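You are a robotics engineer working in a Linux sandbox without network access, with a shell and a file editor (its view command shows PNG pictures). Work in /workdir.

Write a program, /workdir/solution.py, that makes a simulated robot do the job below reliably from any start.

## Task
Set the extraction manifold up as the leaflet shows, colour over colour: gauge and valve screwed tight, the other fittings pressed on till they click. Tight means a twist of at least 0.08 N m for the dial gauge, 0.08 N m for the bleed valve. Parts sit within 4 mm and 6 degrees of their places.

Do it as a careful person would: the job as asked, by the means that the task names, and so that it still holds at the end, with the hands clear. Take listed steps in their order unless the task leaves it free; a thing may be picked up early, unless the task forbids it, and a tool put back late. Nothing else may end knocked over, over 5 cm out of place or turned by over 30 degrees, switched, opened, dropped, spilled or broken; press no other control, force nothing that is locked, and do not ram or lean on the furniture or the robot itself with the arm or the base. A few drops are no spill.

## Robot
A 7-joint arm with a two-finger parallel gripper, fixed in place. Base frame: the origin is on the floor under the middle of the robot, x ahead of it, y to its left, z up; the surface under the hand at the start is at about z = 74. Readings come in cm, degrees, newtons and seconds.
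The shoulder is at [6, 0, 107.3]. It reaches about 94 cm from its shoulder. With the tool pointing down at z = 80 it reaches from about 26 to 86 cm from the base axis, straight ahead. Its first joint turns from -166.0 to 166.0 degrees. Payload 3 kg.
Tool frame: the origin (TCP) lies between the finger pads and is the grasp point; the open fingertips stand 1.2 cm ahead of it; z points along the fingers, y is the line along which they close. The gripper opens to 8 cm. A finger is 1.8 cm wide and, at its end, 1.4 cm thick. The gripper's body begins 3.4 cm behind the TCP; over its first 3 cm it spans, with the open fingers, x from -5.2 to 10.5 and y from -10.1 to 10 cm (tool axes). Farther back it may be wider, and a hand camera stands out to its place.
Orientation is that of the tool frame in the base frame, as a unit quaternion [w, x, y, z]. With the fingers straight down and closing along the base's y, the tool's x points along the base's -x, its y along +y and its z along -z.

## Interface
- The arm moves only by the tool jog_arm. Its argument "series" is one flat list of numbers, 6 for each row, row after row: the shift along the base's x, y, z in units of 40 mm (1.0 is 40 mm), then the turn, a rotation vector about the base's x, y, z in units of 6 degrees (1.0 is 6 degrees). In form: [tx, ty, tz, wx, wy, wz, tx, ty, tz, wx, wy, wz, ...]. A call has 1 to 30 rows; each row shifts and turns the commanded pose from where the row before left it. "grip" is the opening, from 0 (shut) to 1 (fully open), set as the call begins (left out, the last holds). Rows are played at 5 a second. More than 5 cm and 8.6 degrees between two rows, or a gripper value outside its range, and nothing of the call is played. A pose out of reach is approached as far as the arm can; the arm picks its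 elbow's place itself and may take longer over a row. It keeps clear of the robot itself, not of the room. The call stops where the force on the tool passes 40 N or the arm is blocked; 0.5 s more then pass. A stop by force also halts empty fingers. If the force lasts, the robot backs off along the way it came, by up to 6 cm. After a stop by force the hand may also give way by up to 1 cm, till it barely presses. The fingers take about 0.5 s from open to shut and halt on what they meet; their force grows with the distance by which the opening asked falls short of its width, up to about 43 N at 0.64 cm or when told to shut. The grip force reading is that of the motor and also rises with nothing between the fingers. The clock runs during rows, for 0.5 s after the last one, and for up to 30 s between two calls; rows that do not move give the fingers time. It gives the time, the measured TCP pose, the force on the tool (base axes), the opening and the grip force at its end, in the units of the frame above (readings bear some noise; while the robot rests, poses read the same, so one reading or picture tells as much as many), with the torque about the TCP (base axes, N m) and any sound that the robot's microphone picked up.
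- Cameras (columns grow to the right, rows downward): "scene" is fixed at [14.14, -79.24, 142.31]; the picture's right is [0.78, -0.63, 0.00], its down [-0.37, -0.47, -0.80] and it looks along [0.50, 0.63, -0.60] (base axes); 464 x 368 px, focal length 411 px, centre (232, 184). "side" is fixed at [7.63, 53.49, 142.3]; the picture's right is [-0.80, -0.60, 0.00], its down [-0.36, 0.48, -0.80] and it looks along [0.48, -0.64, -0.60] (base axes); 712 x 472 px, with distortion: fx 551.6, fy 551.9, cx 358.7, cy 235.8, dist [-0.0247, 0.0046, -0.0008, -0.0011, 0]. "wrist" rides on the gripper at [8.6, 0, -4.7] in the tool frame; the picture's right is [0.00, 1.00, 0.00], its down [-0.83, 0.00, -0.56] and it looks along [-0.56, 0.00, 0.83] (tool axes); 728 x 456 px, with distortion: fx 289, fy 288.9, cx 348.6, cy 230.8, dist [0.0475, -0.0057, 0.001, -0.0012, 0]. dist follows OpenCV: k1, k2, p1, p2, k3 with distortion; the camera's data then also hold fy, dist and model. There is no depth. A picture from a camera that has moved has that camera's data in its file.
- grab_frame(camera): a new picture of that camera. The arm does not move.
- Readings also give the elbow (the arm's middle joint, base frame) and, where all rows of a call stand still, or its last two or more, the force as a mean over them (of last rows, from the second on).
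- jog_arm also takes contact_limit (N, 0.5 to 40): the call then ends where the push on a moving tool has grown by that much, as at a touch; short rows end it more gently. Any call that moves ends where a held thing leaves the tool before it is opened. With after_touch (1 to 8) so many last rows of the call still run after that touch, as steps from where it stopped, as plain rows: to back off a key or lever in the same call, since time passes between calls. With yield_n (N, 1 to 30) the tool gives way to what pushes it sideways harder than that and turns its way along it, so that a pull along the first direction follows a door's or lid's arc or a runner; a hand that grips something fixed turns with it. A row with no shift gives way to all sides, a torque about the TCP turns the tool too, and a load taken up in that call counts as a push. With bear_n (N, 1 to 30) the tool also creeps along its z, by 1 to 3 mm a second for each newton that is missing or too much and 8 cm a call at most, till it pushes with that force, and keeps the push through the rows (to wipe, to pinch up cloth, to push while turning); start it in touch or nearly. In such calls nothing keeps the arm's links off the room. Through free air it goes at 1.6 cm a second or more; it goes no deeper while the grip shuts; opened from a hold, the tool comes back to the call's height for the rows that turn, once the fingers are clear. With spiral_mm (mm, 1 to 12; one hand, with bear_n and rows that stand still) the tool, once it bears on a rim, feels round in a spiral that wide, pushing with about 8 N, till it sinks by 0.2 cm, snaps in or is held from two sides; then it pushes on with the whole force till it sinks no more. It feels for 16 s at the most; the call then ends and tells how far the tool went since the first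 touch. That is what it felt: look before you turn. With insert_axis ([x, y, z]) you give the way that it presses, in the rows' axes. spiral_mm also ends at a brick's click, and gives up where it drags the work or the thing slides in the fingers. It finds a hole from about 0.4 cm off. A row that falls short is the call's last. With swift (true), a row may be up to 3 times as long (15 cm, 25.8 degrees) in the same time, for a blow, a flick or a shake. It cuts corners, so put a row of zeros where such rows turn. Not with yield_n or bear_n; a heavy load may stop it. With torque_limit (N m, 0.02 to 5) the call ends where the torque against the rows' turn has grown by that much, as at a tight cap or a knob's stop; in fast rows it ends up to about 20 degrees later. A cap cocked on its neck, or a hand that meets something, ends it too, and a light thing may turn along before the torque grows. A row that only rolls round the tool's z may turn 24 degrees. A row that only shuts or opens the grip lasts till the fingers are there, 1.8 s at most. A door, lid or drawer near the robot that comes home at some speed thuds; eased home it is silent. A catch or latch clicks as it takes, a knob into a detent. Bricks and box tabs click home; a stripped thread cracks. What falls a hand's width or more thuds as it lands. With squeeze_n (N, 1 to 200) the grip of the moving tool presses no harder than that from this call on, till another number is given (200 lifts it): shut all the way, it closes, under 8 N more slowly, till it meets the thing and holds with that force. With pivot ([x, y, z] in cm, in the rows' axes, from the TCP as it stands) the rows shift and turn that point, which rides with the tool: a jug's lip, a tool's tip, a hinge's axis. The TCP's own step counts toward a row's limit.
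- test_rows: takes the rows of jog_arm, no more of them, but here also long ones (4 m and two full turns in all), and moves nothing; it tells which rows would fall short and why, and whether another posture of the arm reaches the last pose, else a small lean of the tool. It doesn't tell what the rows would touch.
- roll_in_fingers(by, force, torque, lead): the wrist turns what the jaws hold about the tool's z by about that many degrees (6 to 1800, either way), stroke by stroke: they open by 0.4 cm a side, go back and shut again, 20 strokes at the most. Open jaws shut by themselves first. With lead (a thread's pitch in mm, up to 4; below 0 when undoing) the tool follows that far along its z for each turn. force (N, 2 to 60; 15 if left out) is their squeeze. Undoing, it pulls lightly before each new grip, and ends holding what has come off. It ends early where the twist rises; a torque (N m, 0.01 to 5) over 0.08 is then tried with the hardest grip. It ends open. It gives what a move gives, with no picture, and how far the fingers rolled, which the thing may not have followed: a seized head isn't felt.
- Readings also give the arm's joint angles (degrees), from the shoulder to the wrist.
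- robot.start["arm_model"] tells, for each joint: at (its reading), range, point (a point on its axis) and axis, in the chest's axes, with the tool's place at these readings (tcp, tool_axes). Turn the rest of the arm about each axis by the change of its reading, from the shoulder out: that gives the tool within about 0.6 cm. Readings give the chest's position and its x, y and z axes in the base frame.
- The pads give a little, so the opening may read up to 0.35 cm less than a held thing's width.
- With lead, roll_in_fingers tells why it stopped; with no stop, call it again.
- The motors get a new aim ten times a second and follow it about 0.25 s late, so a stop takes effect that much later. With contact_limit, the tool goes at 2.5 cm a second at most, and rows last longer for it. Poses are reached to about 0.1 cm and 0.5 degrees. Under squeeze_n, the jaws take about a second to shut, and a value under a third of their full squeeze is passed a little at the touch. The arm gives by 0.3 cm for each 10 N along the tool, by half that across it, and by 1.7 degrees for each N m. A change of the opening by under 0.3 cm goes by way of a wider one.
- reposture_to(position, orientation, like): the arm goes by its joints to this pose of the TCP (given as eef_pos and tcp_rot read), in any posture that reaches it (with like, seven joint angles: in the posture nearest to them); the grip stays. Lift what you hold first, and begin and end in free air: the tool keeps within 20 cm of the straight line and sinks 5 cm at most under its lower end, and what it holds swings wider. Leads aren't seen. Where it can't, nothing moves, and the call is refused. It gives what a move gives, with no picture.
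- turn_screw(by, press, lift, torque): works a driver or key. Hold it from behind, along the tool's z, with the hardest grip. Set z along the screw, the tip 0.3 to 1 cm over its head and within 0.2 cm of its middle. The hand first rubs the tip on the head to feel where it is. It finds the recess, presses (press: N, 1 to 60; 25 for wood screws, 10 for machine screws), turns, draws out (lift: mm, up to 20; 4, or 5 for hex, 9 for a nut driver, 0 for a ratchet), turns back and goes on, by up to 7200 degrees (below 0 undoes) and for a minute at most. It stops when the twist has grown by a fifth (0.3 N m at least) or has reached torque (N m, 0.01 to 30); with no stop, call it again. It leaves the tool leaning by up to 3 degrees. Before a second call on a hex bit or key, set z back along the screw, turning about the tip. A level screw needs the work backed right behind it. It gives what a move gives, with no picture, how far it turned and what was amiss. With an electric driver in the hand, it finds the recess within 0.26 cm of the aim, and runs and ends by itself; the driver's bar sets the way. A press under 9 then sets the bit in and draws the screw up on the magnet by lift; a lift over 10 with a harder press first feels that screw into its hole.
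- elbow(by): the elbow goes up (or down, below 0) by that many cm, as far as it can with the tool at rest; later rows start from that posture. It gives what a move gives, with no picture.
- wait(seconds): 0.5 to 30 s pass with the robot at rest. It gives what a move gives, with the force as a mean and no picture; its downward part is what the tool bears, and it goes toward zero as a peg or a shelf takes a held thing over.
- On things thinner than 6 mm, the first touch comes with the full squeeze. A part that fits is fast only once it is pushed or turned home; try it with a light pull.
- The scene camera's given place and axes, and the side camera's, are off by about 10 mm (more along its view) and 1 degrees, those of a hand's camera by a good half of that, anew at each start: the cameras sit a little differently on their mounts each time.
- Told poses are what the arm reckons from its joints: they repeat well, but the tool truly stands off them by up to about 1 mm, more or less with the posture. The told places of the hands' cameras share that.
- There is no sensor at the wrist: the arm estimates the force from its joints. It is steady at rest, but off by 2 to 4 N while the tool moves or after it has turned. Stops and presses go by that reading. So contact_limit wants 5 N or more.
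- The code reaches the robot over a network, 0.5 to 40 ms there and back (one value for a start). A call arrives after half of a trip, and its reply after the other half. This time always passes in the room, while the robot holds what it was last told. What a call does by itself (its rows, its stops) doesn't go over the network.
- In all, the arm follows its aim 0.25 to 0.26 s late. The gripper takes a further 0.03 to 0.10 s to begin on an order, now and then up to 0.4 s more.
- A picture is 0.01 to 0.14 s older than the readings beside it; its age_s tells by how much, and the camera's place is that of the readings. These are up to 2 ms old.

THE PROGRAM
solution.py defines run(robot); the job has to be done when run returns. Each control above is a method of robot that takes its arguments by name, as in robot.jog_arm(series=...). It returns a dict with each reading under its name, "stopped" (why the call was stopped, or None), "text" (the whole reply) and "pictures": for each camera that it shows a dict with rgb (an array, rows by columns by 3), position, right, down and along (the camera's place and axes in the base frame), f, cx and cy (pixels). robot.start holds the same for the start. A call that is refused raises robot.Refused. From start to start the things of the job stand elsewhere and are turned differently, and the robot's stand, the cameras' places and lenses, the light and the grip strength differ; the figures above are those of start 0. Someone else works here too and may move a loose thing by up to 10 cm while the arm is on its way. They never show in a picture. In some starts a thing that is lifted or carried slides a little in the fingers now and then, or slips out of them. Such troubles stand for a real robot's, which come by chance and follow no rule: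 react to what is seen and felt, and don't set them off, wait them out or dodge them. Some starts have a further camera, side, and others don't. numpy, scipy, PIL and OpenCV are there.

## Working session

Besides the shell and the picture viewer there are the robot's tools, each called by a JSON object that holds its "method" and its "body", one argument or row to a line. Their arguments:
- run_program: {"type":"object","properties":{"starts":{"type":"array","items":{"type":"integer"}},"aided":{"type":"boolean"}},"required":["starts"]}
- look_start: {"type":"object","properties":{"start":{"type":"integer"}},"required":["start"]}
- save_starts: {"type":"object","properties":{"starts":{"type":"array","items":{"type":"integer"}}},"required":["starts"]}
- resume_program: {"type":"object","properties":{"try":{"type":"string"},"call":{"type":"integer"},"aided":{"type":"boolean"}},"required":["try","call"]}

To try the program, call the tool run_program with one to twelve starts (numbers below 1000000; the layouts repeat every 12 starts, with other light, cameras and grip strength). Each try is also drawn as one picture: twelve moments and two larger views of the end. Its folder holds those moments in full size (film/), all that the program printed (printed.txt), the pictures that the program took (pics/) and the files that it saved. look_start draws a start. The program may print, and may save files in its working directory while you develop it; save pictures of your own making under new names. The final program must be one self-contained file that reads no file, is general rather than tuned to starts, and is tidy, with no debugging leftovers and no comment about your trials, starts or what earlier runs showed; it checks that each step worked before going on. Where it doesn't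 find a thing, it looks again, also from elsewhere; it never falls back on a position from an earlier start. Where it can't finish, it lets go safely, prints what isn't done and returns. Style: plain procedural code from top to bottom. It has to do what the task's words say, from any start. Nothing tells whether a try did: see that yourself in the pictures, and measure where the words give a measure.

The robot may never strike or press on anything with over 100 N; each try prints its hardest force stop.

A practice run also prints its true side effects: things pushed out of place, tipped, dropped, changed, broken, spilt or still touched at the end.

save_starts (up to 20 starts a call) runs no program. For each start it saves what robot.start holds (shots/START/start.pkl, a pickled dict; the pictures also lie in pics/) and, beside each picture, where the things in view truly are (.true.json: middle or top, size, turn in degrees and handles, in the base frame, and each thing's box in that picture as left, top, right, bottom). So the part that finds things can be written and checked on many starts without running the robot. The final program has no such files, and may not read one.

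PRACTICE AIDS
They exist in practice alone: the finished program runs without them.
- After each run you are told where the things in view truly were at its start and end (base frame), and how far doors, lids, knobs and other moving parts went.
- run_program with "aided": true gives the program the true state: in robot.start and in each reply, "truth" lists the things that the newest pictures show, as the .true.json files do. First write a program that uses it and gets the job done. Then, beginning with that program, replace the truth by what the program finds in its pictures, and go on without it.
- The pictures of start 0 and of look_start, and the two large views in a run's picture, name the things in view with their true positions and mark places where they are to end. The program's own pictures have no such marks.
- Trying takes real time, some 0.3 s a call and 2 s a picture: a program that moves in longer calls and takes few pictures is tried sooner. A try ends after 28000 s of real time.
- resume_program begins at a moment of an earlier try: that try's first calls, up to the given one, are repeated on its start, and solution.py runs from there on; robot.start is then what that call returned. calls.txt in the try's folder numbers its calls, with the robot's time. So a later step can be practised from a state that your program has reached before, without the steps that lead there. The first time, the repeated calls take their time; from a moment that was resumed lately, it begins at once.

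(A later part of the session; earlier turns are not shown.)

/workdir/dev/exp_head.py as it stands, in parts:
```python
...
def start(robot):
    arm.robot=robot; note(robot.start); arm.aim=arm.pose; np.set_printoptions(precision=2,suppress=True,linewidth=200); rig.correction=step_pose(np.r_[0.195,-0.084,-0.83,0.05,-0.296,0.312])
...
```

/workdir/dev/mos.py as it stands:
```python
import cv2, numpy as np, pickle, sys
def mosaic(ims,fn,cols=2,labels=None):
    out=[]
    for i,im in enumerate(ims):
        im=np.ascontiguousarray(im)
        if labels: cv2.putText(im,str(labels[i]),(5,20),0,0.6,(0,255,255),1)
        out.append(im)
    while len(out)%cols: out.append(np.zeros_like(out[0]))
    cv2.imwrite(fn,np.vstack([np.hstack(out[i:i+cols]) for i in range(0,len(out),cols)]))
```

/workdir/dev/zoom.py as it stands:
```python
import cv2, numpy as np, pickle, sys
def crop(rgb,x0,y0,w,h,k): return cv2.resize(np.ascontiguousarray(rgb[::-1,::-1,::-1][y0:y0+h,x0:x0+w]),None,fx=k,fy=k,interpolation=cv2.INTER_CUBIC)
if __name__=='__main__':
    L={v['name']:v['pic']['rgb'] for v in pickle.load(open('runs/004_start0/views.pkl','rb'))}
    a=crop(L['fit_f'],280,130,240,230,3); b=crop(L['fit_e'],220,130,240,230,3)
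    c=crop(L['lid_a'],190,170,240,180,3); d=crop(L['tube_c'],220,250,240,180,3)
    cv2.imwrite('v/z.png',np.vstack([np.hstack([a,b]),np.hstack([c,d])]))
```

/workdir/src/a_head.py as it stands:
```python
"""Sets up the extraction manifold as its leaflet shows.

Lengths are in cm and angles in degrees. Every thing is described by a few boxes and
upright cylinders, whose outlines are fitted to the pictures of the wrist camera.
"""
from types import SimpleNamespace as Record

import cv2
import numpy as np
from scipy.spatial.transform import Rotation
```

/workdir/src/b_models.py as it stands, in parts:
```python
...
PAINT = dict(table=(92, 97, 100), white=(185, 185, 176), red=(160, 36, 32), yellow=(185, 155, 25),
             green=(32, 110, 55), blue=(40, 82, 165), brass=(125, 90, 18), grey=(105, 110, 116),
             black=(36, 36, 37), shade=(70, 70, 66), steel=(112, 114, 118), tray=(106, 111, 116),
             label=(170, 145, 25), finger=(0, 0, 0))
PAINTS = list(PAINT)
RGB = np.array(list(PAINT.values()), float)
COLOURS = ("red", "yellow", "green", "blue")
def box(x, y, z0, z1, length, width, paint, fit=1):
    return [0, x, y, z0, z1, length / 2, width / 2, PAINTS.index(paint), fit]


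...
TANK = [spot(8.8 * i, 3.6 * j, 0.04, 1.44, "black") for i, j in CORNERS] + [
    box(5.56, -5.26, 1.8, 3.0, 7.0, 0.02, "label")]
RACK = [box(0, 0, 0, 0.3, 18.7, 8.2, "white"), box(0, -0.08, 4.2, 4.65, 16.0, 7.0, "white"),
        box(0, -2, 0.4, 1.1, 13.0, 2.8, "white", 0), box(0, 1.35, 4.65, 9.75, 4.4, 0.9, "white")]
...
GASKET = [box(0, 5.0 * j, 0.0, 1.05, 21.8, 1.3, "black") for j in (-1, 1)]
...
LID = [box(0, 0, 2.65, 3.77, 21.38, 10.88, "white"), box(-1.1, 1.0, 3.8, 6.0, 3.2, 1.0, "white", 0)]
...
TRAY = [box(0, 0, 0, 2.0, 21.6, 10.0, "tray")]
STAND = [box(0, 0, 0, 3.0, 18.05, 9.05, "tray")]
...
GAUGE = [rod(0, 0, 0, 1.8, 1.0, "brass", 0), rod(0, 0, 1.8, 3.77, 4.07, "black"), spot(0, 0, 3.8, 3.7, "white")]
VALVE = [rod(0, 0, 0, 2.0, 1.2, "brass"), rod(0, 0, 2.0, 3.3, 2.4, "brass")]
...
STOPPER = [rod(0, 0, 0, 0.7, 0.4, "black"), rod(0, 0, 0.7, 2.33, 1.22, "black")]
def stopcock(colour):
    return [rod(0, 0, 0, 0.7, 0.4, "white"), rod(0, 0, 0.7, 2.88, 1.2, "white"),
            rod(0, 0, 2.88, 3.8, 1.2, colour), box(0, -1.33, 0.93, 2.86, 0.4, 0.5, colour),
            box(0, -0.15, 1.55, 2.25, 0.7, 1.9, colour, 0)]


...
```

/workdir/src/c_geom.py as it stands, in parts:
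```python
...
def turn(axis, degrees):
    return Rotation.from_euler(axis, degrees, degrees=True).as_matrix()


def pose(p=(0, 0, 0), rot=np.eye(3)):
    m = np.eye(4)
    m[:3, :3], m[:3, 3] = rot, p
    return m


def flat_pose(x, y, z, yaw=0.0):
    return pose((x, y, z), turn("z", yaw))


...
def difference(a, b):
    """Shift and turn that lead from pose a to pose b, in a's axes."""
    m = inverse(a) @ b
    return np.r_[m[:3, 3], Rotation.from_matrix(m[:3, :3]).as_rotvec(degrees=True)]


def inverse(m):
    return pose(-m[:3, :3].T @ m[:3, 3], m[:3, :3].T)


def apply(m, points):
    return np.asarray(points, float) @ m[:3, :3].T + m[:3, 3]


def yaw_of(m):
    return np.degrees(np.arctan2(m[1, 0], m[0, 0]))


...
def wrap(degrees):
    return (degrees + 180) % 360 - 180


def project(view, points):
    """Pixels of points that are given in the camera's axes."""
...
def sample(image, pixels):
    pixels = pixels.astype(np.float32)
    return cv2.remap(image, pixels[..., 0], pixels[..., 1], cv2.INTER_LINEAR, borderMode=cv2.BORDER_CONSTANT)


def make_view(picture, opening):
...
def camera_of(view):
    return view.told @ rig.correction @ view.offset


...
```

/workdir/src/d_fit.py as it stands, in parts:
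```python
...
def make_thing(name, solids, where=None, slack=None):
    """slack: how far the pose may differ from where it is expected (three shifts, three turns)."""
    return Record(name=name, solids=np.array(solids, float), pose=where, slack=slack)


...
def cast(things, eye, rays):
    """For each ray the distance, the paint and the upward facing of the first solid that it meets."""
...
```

```bash
cd /workdir; ls shots shots/12 shots/12/pics; python3 - <<'E'
import pickle,json,numpy as np,cv2,sys
sys.path.insert(0,'dev')
from mos import *
ims=[]
for s in range(32):
    S=pickle.load(open(f'shots/{s}/start.pkl','rb'))
    T=json.load(open(f'shots/{s}/pics/000_scene.true.json'))
    if s==0: print(T if len(str(T))<1500 else str(T)[:1500])
    t=T if isinstance(T,list) else T.get('things',T)
    tk=[x for x in t if 'tank' in str(x.get('name')) and 'gasket' not in x['name']]
    print(s,S['eef_pos'],S['tcp_rot'],S['chest position'],list(S['pictures']),tk[0].get('middle') if tk else None)
    if 12<=s<20: ims.append(S['pictures']['wrist']['rgb'][::-1,::-1,::-1])
mosaic(ims,'v/m.png',2,list(range(12,20)))
E
```

```text
shots:
0
1
10
11
12
13
14
15
16
17
18
19
2
20
21
22
23
24
25
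26
27
28
29
3
30
31
4
5
6
7
8
9

shots/12:
pics
start.pkl

shots/12/pics:
000_scene.json
000_scene.png
000_scene.true.json
000_side.json
000_side.png
000_side.true.json
000_wrist.json
000_wrist.png
000_wrist.true.json
{'time_s': 0.0, 'things': [{'name': 'manifold tank', 'centre': [61.6, -10.0, 79.7], 'size': [21.0, 10.5, 11.5], 'yaw': -110.0, 'tilt': 0, 'foot_top_z': [74.0, 85.5], 'box': [179, 135, 243, 223]}, {'name': 'collection rack', 'centre': [69.9, 18.8, 78.9], 'size': [18.7, 8.2, 9.8], 'yaw': -88.0, 'tilt': 0, 'foot_top_z': [74.0, 83.8], 'box': [151, 109, 205, 156]}, {'name': 'tank gasket', 'centre': [56.4, 15.0, 74.5], 'size': [21.8, 11.3, 1.1], 'yaw': -99.0, 'tilt': 0, 'foot_top_z': [74.0, 75.1], 'box': [116, 137, 178, 186]}, {'name': 'manifold lid', 'centre': [70.5, -36.2, 77.0], 'size': [21.4, 10.9, 6.0], 'yaw': -108.0, 'tilt': 0, 'foot_top_z': [74.0, 80.0], 'box': [268, 190, 356, 265]}, {'name': 'red banded tube', 'centre': [85.6, 14.4, 78.9], 'size': [1.6, 1.6, 8.6], 'yaw': -101.0, 'tilt': 0, 'foot_top_z': [74.6, 83.2], 'box': [222, 103, 227, 123]}, {'name': 'yellow banded tube', 'centre': [87.2, 23.1, 78.9], 'size': [1.6, 1.6, 8.6], 'yaw': -101.0, 'tilt': 0, 'foot_top_z': [74.6, 83.2], 'box': [210, 93, 215, 112]}, {'name': 'green banded tube', 'centre': [84.8, 10.1, 78.9], 'size': [1.6, 1.6, 8.6], 'yaw': -101.0, 'tilt': 0, 'foot_top_z': [74.6, 83.2], 'box': [228, 109, 234, 129]}, {'name': 'blue banded tube', 'centre': [86.4, 18.8, 78.9], 'size': [1.6, 1.6, 8.6], 'yaw': -101.0, 'tilt': 0, 'foot_top_z': [74.6, 83.2], 'box': [216, 98, 221, 117]}, {'name': 'dial gauge', 'centre': [55.3, -33.6, 77.1], 'size': [4.1, 4.1, 3.8], 'yaw': -113.0, 'tilt': 0, 'foot_top_z': [75.2, 79.0], '
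0 [40.97, -0.84, 106.62] [0.0, -0.001, 1.0, 0.0] [-0.01, 0.01, 107.32] ['scene', 'wrist', 'side'] None
1 [35.51, -19.64, 106.01] [0.001, 0.001, 1.0, 0.0] [0.01, 0.01, 107.28] ['scene', 'wrist', 'side'] None
2 [42.27, 7.55, 111.06] [0.0, 0.0, 1.0, 0.0] [-0.01, -0.0, 107.3] ['scene', 'wrist', 'side'] None
3 [52.52, -6.25, 103.02] [0.0, -0.001, 1.0, 0.001] [0.01, 0.0, 107.3] ['scene', 'wrist', 'side'] None
4 [31.67, -36.77, 107.98] [0.0, 0.0, 1.0, 0.0] [-0.01, 0.01, 107.31] ['scene', 'wrist', 'side'] None
5 [47.25, 11.15, 103.34] [0.001, -0.001, 1.0, 0.0] [0.01, 0.0, 107.28] ['scene', 'wrist', 'side'] None
6 [41.4, -21.19, 103.13] [0.0, 0.0, 1.0, 0.0] [-0.02, 0.02, 107.29] ['scene', 'wrist', 'side'] None
7 [48.23, -9.19, 105.74] [0.0, 0.0, 1.0, 0.0] [-0.01, 0.0, 107.32] ['scene', 'wrist', 'side'] None
8 [46.68, -3.37, 103.86] [0.0, -0.001, 1.0, 0.0] [-0.01, 0.0, 107.31] ['scene', 'wrist', 'side'] None
9 [34.89, -14.41, 107.33] [0.001, 0.0, 1.0, -0.001] [-0.01, 0.01, 107.29] ['scene', 'wrist', 'side'] None
10 [43.84, -14.41, 106.02] [0.0, 0.0, 1.0, 0.0] [0.01, -0.01, 107.31] ['scene', 'wrist', 'side'] None
11 [43.99, 20.43, 107.13] [-0.001, 0.0, 1.0, 0.0] [0.01, -0.02, 107.3] ['scene', 'wrist', 'side'] None
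12 [49.23, 23.76, 109.3] [0.0, 0.0, 1.0, 0.0] [0.01, 0.01, 107.3] ['scene', 'wrist', 'side'] None
13 [43.13, -20.36, 106.94] [0.0, 0.0, 1.0, 0.0] [0.02, 0.01, 107.32] ['scene', 'wrist', 'side'] None
14 [43.54, 21.36, 103.86] [0.0, 0.0, 1.0, 0.0] [0.01, -0.01, 107.31] ['scene', 'wrist', 'side'] None
15 [40.01, -6.24, 106.46] [0.0, 0.0, 1.0, 0.0] [0.01, -0.0, 107.3] ['scene', 'wrist', 'side'] None
16 [39.92, -3.17, 110.38] [0.0, -0.001, 1.0, -0.001] [0.01, 0.01, 107.3] ['scene', 'wrist', 'side'] None
17 [41.81, 25.41, 106.32] [0.0, -0.001, 1.0, -0.001] [-0.01, 0.01, 107.31] ['scene', 'wrist', 'side'] None
18 [46.32, -0.51, 102.77] [0.0, 0.0, 1.0, 0.0] [-0.02, 0.01, 107.29] ['scene', 'wrist', 'side'] None
19 [40.29, 7.92, 110.68] [0.0, 0.0, 1.0, 0.0] [0.01, 0.0, 107.31] ['scene', 'wrist', 'side'] None
20 [37.1, -13.16, 113.01] [0.001, -0.001, 1.0, 0.0] [0.0, -0.01, 107.29] ['scene', 'wrist', 'side'] None
21 [43.35, 12.99, 108.82] [0.001, 0.002, 1.0, 0.001] [0.01, 0.0, 107.3] ['scene', 'wrist', 'side'] None
22 [40.55, 4.15, 105.79] [0.0, 0.0, 1.0, 0.0] [0.0, -0.02, 107.3] ['scene', 'wrist', 'side'] None
23 [32.65, -35.87, 112.58] [0.0, 0.0, 1.0, 0.0] [0.02, 0.0, 107.28] ['scene', 'wrist', 'side'] None
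24 [39.5, 11.14, 107.66] [0.0, 0.001, 1.0, 0.0] [-0.0, -0.01, 107.3] ['scene', 'wrist', 'side'] None
25 [38.25, -17.97, 106.27] [0.0, 0.0, 1.0, 0.0] [-0.01, -0.01, 107.29] ['scene', 'wrist', 'side'] None
26 [43.49, -16.98, 104.19] [0.0, 0.0, 1.0, 0.0] [0.02, -0.0, 107.31] ['scene', 'wrist', 'side'] None
27 [40.8, -26.23, 111.67] [-0.001, 0.0, 1.0, 0.0] [0.02, -0.01, 107.29] ['scene', 'wrist', 'side'] None
28 [35.12, -31.0, 107.78] [0.001, -0.001, 1.0, 0.001] [-0.0, -0.02, 107.29] ['scene', 'wrist', 'side'] None
29 [33.47, -35.13, 106.1] [0.0, 0.0, 1.0, 0.0] [-0.01, -0.02, 107.3] ['scene', 'wrist', 'side'] None
30 [42.04, 22.09, 104.97] [0.0, -0.001, 1.0, 0.0] [0.03, -0.01, 107.29] ['scene', 'wrist', 'side'] None
31 [43.6, -5.51, 104.93] [0.0, -0.001, 1.0, 0.0] [-0.01, -0.01, 107.3] ['scene', 'wrist', 'side'] None
```

View /workdir/v/m.png

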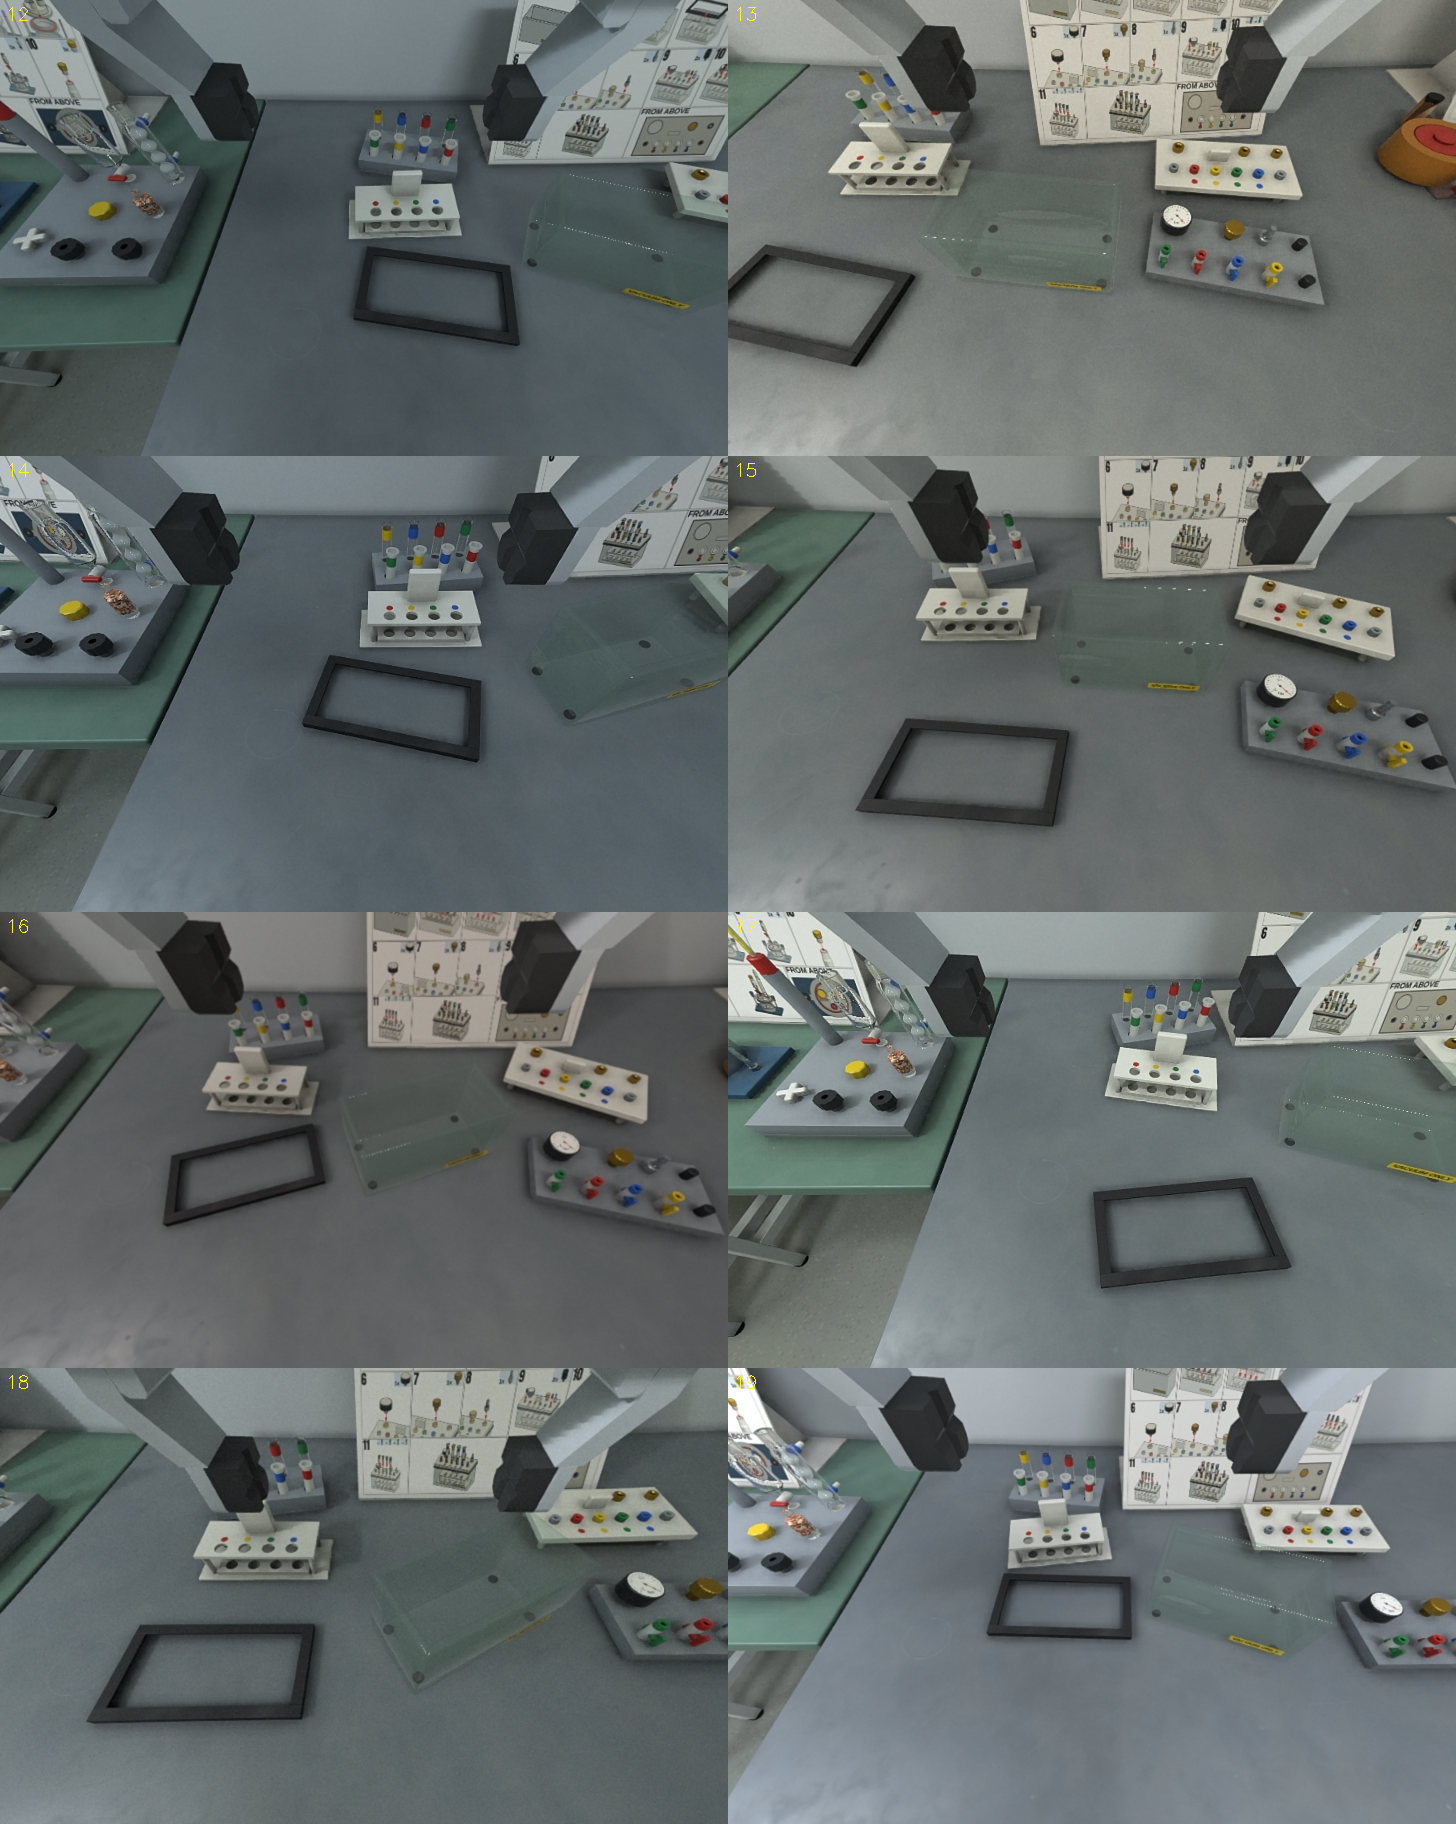

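```bash
cd /workdir; cat > src/e_search.py <<'E'
# ---------------------------------------------------------------- searching a picture for a thing

CELL = 0.4
BENCH = ((24, -62), (104, 48))


def ramp(values, low, high):
    return np.clip((values - low) / (high - low), 0, 1)


def likeness(view, paint):
    """For each pixel of the view, how much it looks like the paint (0 to 1)."""
    if paint == "colour":
        return np.max([likeness(view, colour) for colour in COLOURS], 0)
    tone = np.log((view.image + 10) / (RGB[0] + 10)).astype(np.float32)
    light = tone.mean(2)
    hue = tone - light[..., None]
    strength = np.linalg.norm(hue, axis=2)
    if paint == "white":
        return ramp(light, 0.1, 0.45) * ramp(strength, 0.35, 0.2)
    if paint in ("black", "shade"):
        return ramp(light, 0.1, -0.6) * ramp(strength, 0.35, 0.2)
    wanted = np.log((np.array(PAINT[paint]) + 10) / (RGB[0] + 10))
    wanted = (wanted - wanted.mean()).astype(np.float32)
    wanted /= np.linalg.norm(wanted)
    return ramp(strength, 0.1, 0.45) * ramp(hue @ wanted / (strength + 1e-6), 0.75, 0.92)


def marks_of(things):
    """For each telling paint of the things: points that have it, and points close by that have not."""
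    eye = np.array([0.0, -25.0, 45.0])
    across, up = np.meshgrid(np.arange(-0.55, 0.55, 0.004), np.arange(0.3, 1.15, 0.004))
    rays = np.stack([across, up, -np.ones_like(up)], -1).reshape(-1, 3)
    rays /= np.linalg.norm(rays, axis=1, keepdims=True)
    depth, paints, _ = cast(things, eye, rays)
    marks = []
    for paint in set(PAINTS[k] for k in paints) - {"table", "tray", "grey", "steel"}:
        has = paints == PAINTS.index(paint)
        within = distance_transform_edt(has.reshape(up.shape)).ravel()
        gap, nearest = distance_transform_edt(~has.reshape(up.shape), return_indices=True)
        points = eye + rays * depth.reshape(up.shape)[tuple(nearest)].reshape(-1, 1)
        groups = points[(within >= min(2, within.max())) & (within < 5)], points[abs(gap.ravel() - 3.5) < 1]
        marks.append([paint] + [group[np.random.RandomState(0).permutation(len(group))[:24]] for group in groups])
    return marks


def search(view, marks, level, area=BENCH, yaws=range(0, 360, 3), most=3):
    """The flat poses at this level that suit the marks best, each with its score (1 at the most)."""
    rim = int(max(np.hypot(*outer[:, :2].T).max() for _, _, outer in marks) / CELL) + 4
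    xs, ys = (np.arange(low - rim * CELL, high + rim * CELL, CELL) for low, high in zip(*area))
    ground = np.stack(np.meshgrid(xs, ys, [0.0], indexing="ij"), -1)[:, :, 0]
    to_camera = inverse(camera_of(view))
    layers, pixels, terms = {}, {}, []
    for paint, inner, outer in marks:
        looks = likeness(view, paint)
        for points, sign in ((inner, 1), (outer, -1)):
            for point in points:
                z = round(2 * point[2]) / 2
                if z not in pixels:
                    pixels[z] = project(view, apply(to_camera, ground + (0, 0, level + z)))
                if (paint, z) not in layers:
                    layers[paint, z] = cv2.GaussianBlur(sample(looks, pixels[z]), (0, 0), 0.6)
                terms.append((point, layers[paint, z], np.float32(sign / len(points) / len(marks))))
    nx, ny = len(xs) - 2 * rim, len(ys) - 2 * rim
    best, best_yaw = np.full((nx, ny), -1.0), np.zeros((nx, ny))
    for yaw in yaws:
        shifts = np.round(apply(flat_pose(0, 0, 0, yaw), [term[0] for term in terms]) / CELL).astype(int) + rim
        score = sum(weight * layer[i:i + nx, j:j + ny] for (i, j, _), (_, layer, weight) in zip(shifts, terms))
        best_yaw[score > best] = yaw
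        best = np.maximum(best, score)
    found = []
    for _ in range(most):
        i, j = np.unravel_index(best.argmax(), best.shape)
        found.append((best[i, j], flat_pose(xs[rim + i], ys[rim + j], level, best_yaw[i, j])))
        best[max(i - 4, 0):i + 5, max(j - 4, 0):j + 5] = -1
    return found


E
sed -i 's/^from scipy.spatial.transform/from scipy.ndimage import distance_transform_edt\nfrom scipy.spatial.transform/' src/a_head.py
sed -i 's/label=(170, 145, 25), finger=(0, 0, 0))/label=(170, 145, 25), colour=(100, 100, 70), finger=(0, 0, 0))/' src/b_models.py
cat > dev/t_search.py <<'E'
import sys,time; sys.path.insert(0,'dev')
from lib import *
one=lambda m,p=np.eye(4): make_thing('',m,p)
M=dict(tank=[one(TANK)],rack=[one(RACK)],gasket=[one(GASKET)],lid=[one(LID)],
 tray=[one(TRAY)]+[one(m,pose(p)) for m,p in [(GAUGE,(-7.8,2.7,1.2)),(VALVE,(0,2.7,1.2)),(STOPPER,(8.8,2.7,1.3)),(STOPPER,(8.8,-2.7,1.3))]]+[one(stopcock('colour'),pose((x,-2.7,1.3))) for x in (-8.8,-4.4,0,4.4)],
 stand=[one(STAND)]+[one(f('colour'),pose((x,y,0.6))) for x in (-6.6,-2.2,2.2,6.6) for f,y in ((tube,2.4),(cartridge,-2.4))],
 leaflet=[one([box(0,0,0,14,42,0.2,'white')],pose(rot=turn('x',-28)))])
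t0=time.time(); K={n:marks_of(m) for n,m in M.items()}; print(time.time()-t0,{n:[(p,len(a),len(b)) for p,a,b in k] for n,k in K.items()})
def truth(s):
    T={}
    for c in ('scene','side','wrist'):
        for t in json.load(open(f'shots/{s}/pics/000_{c}.true.json'))['things']: T[t['name']]=t
    P=lambda n: flat_pose(*T[n]['centre'][:2],74,T[n]['yaw'])
    return dict(tank=P('manifold tank'),rack=P('collection rack'),gasket=P('tank gasket'),lid=P('manifold lid'),tray=P('bleed valve')@flat_pose(0,-2.7,0),stand=P('red banded tube')@flat_pose(-2.2,-2.4,0))
if __name__=='__main__':
  for s in range(int(sys.argv[1]),int(sys.argv[2])):
    S=pickle.load(open(f'shots/{s}/start.pkl','rb')); v=make_view(S['pictures']['wrist'],8); T=truth(s); t0=time.time(); line=f'{s:2d} '
    for n,k in K.items():
        f=search(v,k,74); (a,p),(b,_)=f[:2]
        if n in T:
            d=difference(T[n],p); e=np.hypot(*d[:2]); dy=wrap(2*d[5])/2 if n=='gasket' else d[5]
            px=project(v,apply(inverse(camera_of(v)),T[n][:3,3]+(0,0,3))); vis=0<px[0]<728
            line+=f'| {n[:4]} {a:.2f}/{b:.2f} '+(f'{e:4.1f} {dy:3.0f} ' if e<4 else '  BAD    ' if vis else '  out    ')
        else: line+=f'| {a:.2f} {p[0,3]:.0f} {p[1,3]:.0f} {yaw_of(p):.0f}'
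    print(line,round(time.time()-t0,1),flush=True)
E
python3 dev/t_search.py 0 16 > /tmp/a.txt & python3 dev/t_search.py 16 32 > /tmp/b.txt; wait; cat /tmp/a.txt; tail -n +2 /tmp/b.txt
```

```text
0.7622196674346924 {'tank': [('label', 24, 24), ('black', 24, 24)], 'rack': [('shade', 24, 24), ('white', 24, 24), ('green', 9, 24), ('blue', 9, 24), ('red', 9, 24), ('yellow', 9, 24)], 'gasket': [('black', 24, 24)], 'lid': [('brass', 24, 24), ('white', 24, 24), ('green', 24, 24), ('blue', 24, 24), ('red', 24, 24), ('yellow', 24, 24)], 'tray': [('white', 24, 24), ('colour', 24, 24), ('brass', 24, 24), ('black', 24, 24)], 'stand': [('colour', 24, 24), ('white', 24, 24)], 'leaflet': [('white', 24, 24)]}
 0 | tank 0.49/0.31  0.4  -1 | rack 0.49/0.42   BAD    | gask 0.42/0.32  0.7  -3 | lid 0.74/0.25  1.0  -0 | tray 0.57/0.33  1.1  -1 | stan 0.34/0.32   BAD    | 0.49 70 -32 -108 5.4
 1 | tank 0.52/0.34  0.7  -1 | rack 0.51/0.36   BAD    | gask 0.45/0.38  0.9  -0 | lid 0.68/0.27  0.9  -3 | tray 0.72/0.40  1.0  -1 | stan 0.28/0.28   BAD    | 0.53 69 -34 -96 5.2
 2 | tank 0.44/0.32  1.6  -1 | rack 0.45/0.40   BAD    | gask 0.40/0.35  1.4  -0 | lid 0.72/0.25  1.5  -2 | tray 0.35/0.35   BAD    | stan 0.48/0.39  1.8  -0 | 0.49 83 -22 -81 6.5
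 3 | tank 0.51/0.32  0.2  -2 | rack 0.50/0.46   BAD    | gask 0.34/0.31  0.1  -2 | lid 0.76/0.28  0.9  -3 | tray 0.46/0.35  0.7  -3 | stan 0.35/0.35   BAD    | 0.51 67 -35 -105 6.0
 4 | tank 0.56/0.31  0.2   1 | rack 0.47/0.30   BAD    | gask 0.42/0.40   BAD    | lid 0.68/0.21  0.3  -0 | tray 0.68/0.35  0.3   1 | stan 0.45/0.37  0.4   2 | 0.45 83 -25 -90 5.3
 5 | tank 0.54/0.33  0.1  -2 | rack 0.52/0.20  0.4   1 | gask 0.49/0.32  0.4  -0 | lid 0.29/0.20   BAD    | tray 0.33/0.33   out    | stan 0.53/0.44  0.3   2 | 0.52 80 -8 -87 5.2
 6 | tank 0.49/0.35  0.7  -1 | rack 0.46/0.39   BAD    | gask 0.34/0.33  1.9  -3 | lid 0.55/0.23  1.6  -1 | tray 0.62/0.37  0.9   2 | stan 0.35/0.34   BAD    | 0.46 82 -23 -87 5.9
 7 | tank 0.46/0.34  0.4  -1 | rack 0.47/0.46   BAD    | gask 0.42/0.31  0.8  -1 | lid 0.75/0.26  0.1  -1 | tray 0.55/0.34  0.1   1 | stan 0.32/0.29   BAD    | 0.50 70 -24 -93 5.8
 8 | tank 0.51/0.30  0.6  -0 | rack 0.48/0.45  0.9  -1 | gask 0.43/0.28  1.2   1 | lid 0.74/0.26  0.6  -1 | tray 0.38/0.37  0.3  -3 | stan 0.35/0.30   BAD    | 0.50 79 -32 -84 7.0
 9 | tank 0.49/0.34  0.5  -2 | rack 0.47/0.25   BAD    | gask 0.42/0.35  0.5  -2 | lid 0.71/0.24  0.7  -1 | tray 0.70/0.38  0.6  -0 | stan 0.35/0.28   BAD    | 0.50 61 -32 -87 5.1
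10 | tank 0.43/0.30  0.4   1 | rack 0.46/0.33   BAD    | gask 0.35/0.30  1.0   2 | lid 0.65/0.26  2.0  -2 | tray 0.57/0.34  0.7  -2 | stan 0.29/0.29   BAD    | 0.45 80 -34 -99 4.6
11 | tank 0.53/0.31  0.6  -0 | rack 0.42/0.18  0.8  -2 | gask 0.46/0.30  0.8  -1 | lid 0.25/0.20   out    | tray 0.31/0.30   out    | stan 0.44/0.32  0.7  -1 | 0.39 74 11 33 5.9
12 | tank 0.52/0.30  1.7   2 | rack 0.51/0.19  1.1   1 | gask 0.45/0.33  1.1  -0 | lid 0.29/0.22   out    | tray 0.34/0.33   out    | stan 0.57/0.44  1.6   2 | 0.43 74 9 108 5.8
13 | tank 0.47/0.29  0.4  -1 | rack 0.50/0.43   BAD    | gask 0.38/0.29  1.2  -0 | lid 0.78/0.24  0.1   0 | tray 0.74/0.35  0.2  -1 | stan 0.32/0.31   BAD    | 0.50 67 -36 -96 4.7
14 | tank 0.41/0.26  0.7  -1 | rack 0.47/0.19  0.3  -0 | gask 0.50/0.30  0.6  -0 | lid 0.30/0.20   out    | tray 0.30/0.29   out    | stan 0.52/0.39  0.2  -0 | 0.40 71 10 30 5.6
15 | tank 0.51/0.38  0.2   1 | rack 0.51/0.43   BAD    | gask 0.48/0.30  0.1  -2 | lid 0.76/0.25  0.6   0 | tray 0.68/0.36  0.4  -3 | stan 0.36/0.31   BAD    | 0.52 83 -30 -87 4.8
16 | tank 0.48/0.34  0.4   1 | rack 0.49/0.38   BAD    | gask 0.48/0.32  0.5  -2 | lid 0.74/0.23  0.5  -0 | tray 0.69/0.40  0.3  -2 | stan 0.39/0.38  0.4   2 | 0.51 83 -26 -90 5.5
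17 | tank 0.55/0.29  0.4   1 | rack 0.51/0.19  0.1   1 | gask 0.44/0.30  0.1  -0 | lid 0.27/0.20   out    | tray 0.33/0.29   out    | stan 0.49/0.35  0.4   2 | 0.49 96 -29 150 6.1
18 | tank 0.30/0.29   BAD    | rack 0.48/0.43   BAD    | gask 0.44/0.33  1.5  -3 | lid 0.63/0.24  2.4   2 | tray 0.43/0.43   BAD    | stan 0.32/0.31   BAD    | 0.50 71 -34 -87 6.0
19 | tank 0.52/0.30  0.2  -1 | rack 0.44/0.38   BAD    | gask 0.40/0.35  0.8  -1 | lid 0.69/0.26  0.1  -1 | tray 0.45/0.35  0.1  -2 | stan 0.49/0.38  1.2   4 | 0.49 82 -20 -90 6.0
20 | tank 0.52/0.31  0.4  -0 | rack 0.46/0.46   BAD    | gask 0.41/0.31  1.0   1 | lid 0.75/0.25  0.3  -1 | tray 0.63/0.37  1.0  -0 | stan 0.31/0.28   BAD    | 0.49 68 -35 -81 5.9
21 | tank 0.50/0.29  1.8  -2 | rack 0.42/0.18  1.5  -0 | gask 0.47/0.30  1.7  -2 | lid 0.21/0.19   BAD    | tray 0.32/0.32  1.6 -12 | stan 0.48/0.36  1.6   1 | 0.45 75 -1 90 5.5
22 | tank 0.55/0.32  0.6   1 | rack 0.43/0.42   BAD    | gask 0.41/0.29  0.6  -1 | lid 0.71/0.25  0.9   1 | tray 0.43/0.35  1.0   1 | stan 0.49/0.37  0.3   4 | 0.51 82 -18 -84 6.2
23 | tank 0.48/0.30  0.4  -0 | rack 0.49/0.33   BAD    | gask 0.54/0.48  0.8  -1 | lid 0.73/0.23  0.6  -1 | tray 0.73/0.36  0.6   1 | stan 0.44/0.37  1.1   2 | 0.44 78 -18 51 5.9
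24 | tank 0.52/0.29  0.5  -1 | rack 0.50/0.36   BAD    | gask 0.48/0.30  0.8  -3 | lid 0.71/0.24  1.1  -0 | tray 0.33/0.33  1.6  -4 | stan 0.52/0.41  0.8   2 | 0.55 100 -3 -93 7.4
25 | tank 0.48/0.33  0.4  -1 | rack 0.48/0.41   BAD    | gask 0.45/0.39  0.9  -0 | lid 0.77/0.24  0.8   0 | tray 0.72/0.39  0.5  -1 | stan 0.34/0.30   BAD    | 0.50 73 -35 -96 4.8
26 | tank 0.54/0.39  0.3  -1 | rack 0.48/0.38   BAD    | gask 0.45/0.38  0.4  -0 | lid 0.72/0.24  1.3   1 | tray 0.53/0.35  0.7  -1 | stan 0.36/0.30   BAD    | 0.51 74 -35 -96 4.9
27 | tank 0.47/0.34  0.7  -2 | rack 0.45/0.32   BAD    | gask 0.48/0.36  0.4  -2 | lid 0.70/0.23  0.9   0 | tray 0.75/0.36  0.8  -0 | stan 0.41/0.36  1.2   5 | 0.47 76 -39 -126 5.8
28 | tank 0.53/0.34  0.2   1 | rack 0.47/0.36   BAD    | gask 0.52/0.46  1.2  -2 | lid 0.74/0.22  0.3  -0 | tray 0.72/0.36  0.3   1 | stan 0.44/0.38  0.9   5 | 0.50 83 -25 -90 4.9
29 | tank 0.48/0.37  0.3   1 | rack 0.48/0.38   BAD    | gask 0.30/0.29   out    | lid 0.76/0.23  0.2  -1 | tray 0.68/0.35  0.2  -3 | stan 0.36/0.35  1.4   2 | 0.45 76 -33 -36 4.8
30 | tank 0.28/0.27   BAD    | rack 0.42/0.17  0.5  -0 | gask 0.48/0.39  0.4  -0 | lid 0.23/0.20   out    | tray 0.34/0.32   out    | stan 0.54/0.40  0.4   2 | 0.42 83 -37 -78 5.3
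31 | tank 0.52/0.33  0.8  -1 | rack 0.52/0.48  0.3   1 | gask 0.44/0.34  0.5  -1 | lid 0.77/0.28  0.7  -1 | tray 0.51/0.33  0.8   1 | stan 0.33/0.30   BAD    | 0.47 76 -26 -93 5.3
```

```bash
cd /workdir; cat > /tmp/z.py <<'E'
import sys; sys.path.insert(0,'dev')
from zoom import *
L={v['name']:v['pic']['rgb'] for r in ('008','009','010') for v in pickle.load(open(f'runs/{r}_start0/views.pkl','rb'))}
a=[crop(L[n],330,y,100,150,3) for n,y in [('nipple_pre',110),('nipple_over',20),('stopper_pre',110),('stopper_over',20),('red_pre',110)]]
b=[crop(L[n],330,y,100,150,3) for n,y in [('yellow_over',20),('valve_pre',110),('nipple_after',110),('yellow_after',110),('cred_pre',100)]]
L={v['name']:v['pic']['rgb'] for r in ('008',) for v in pickle.load(open(f'runs/{r}_start0/views.pkl','rb'))}
c=[crop(L[n],330,y,100,150,3) for n,y in [('green_pre',110),('green_grip',40),('green_over',40),('green_after',110),('yellow_after',110)]]
cv2.imwrite('v/z.png',np.vstack([np.hstack(a),np.hstack(b),np.hstack(c)]))
E
python3 /tmp/z.py
```

```text
(no output)
```

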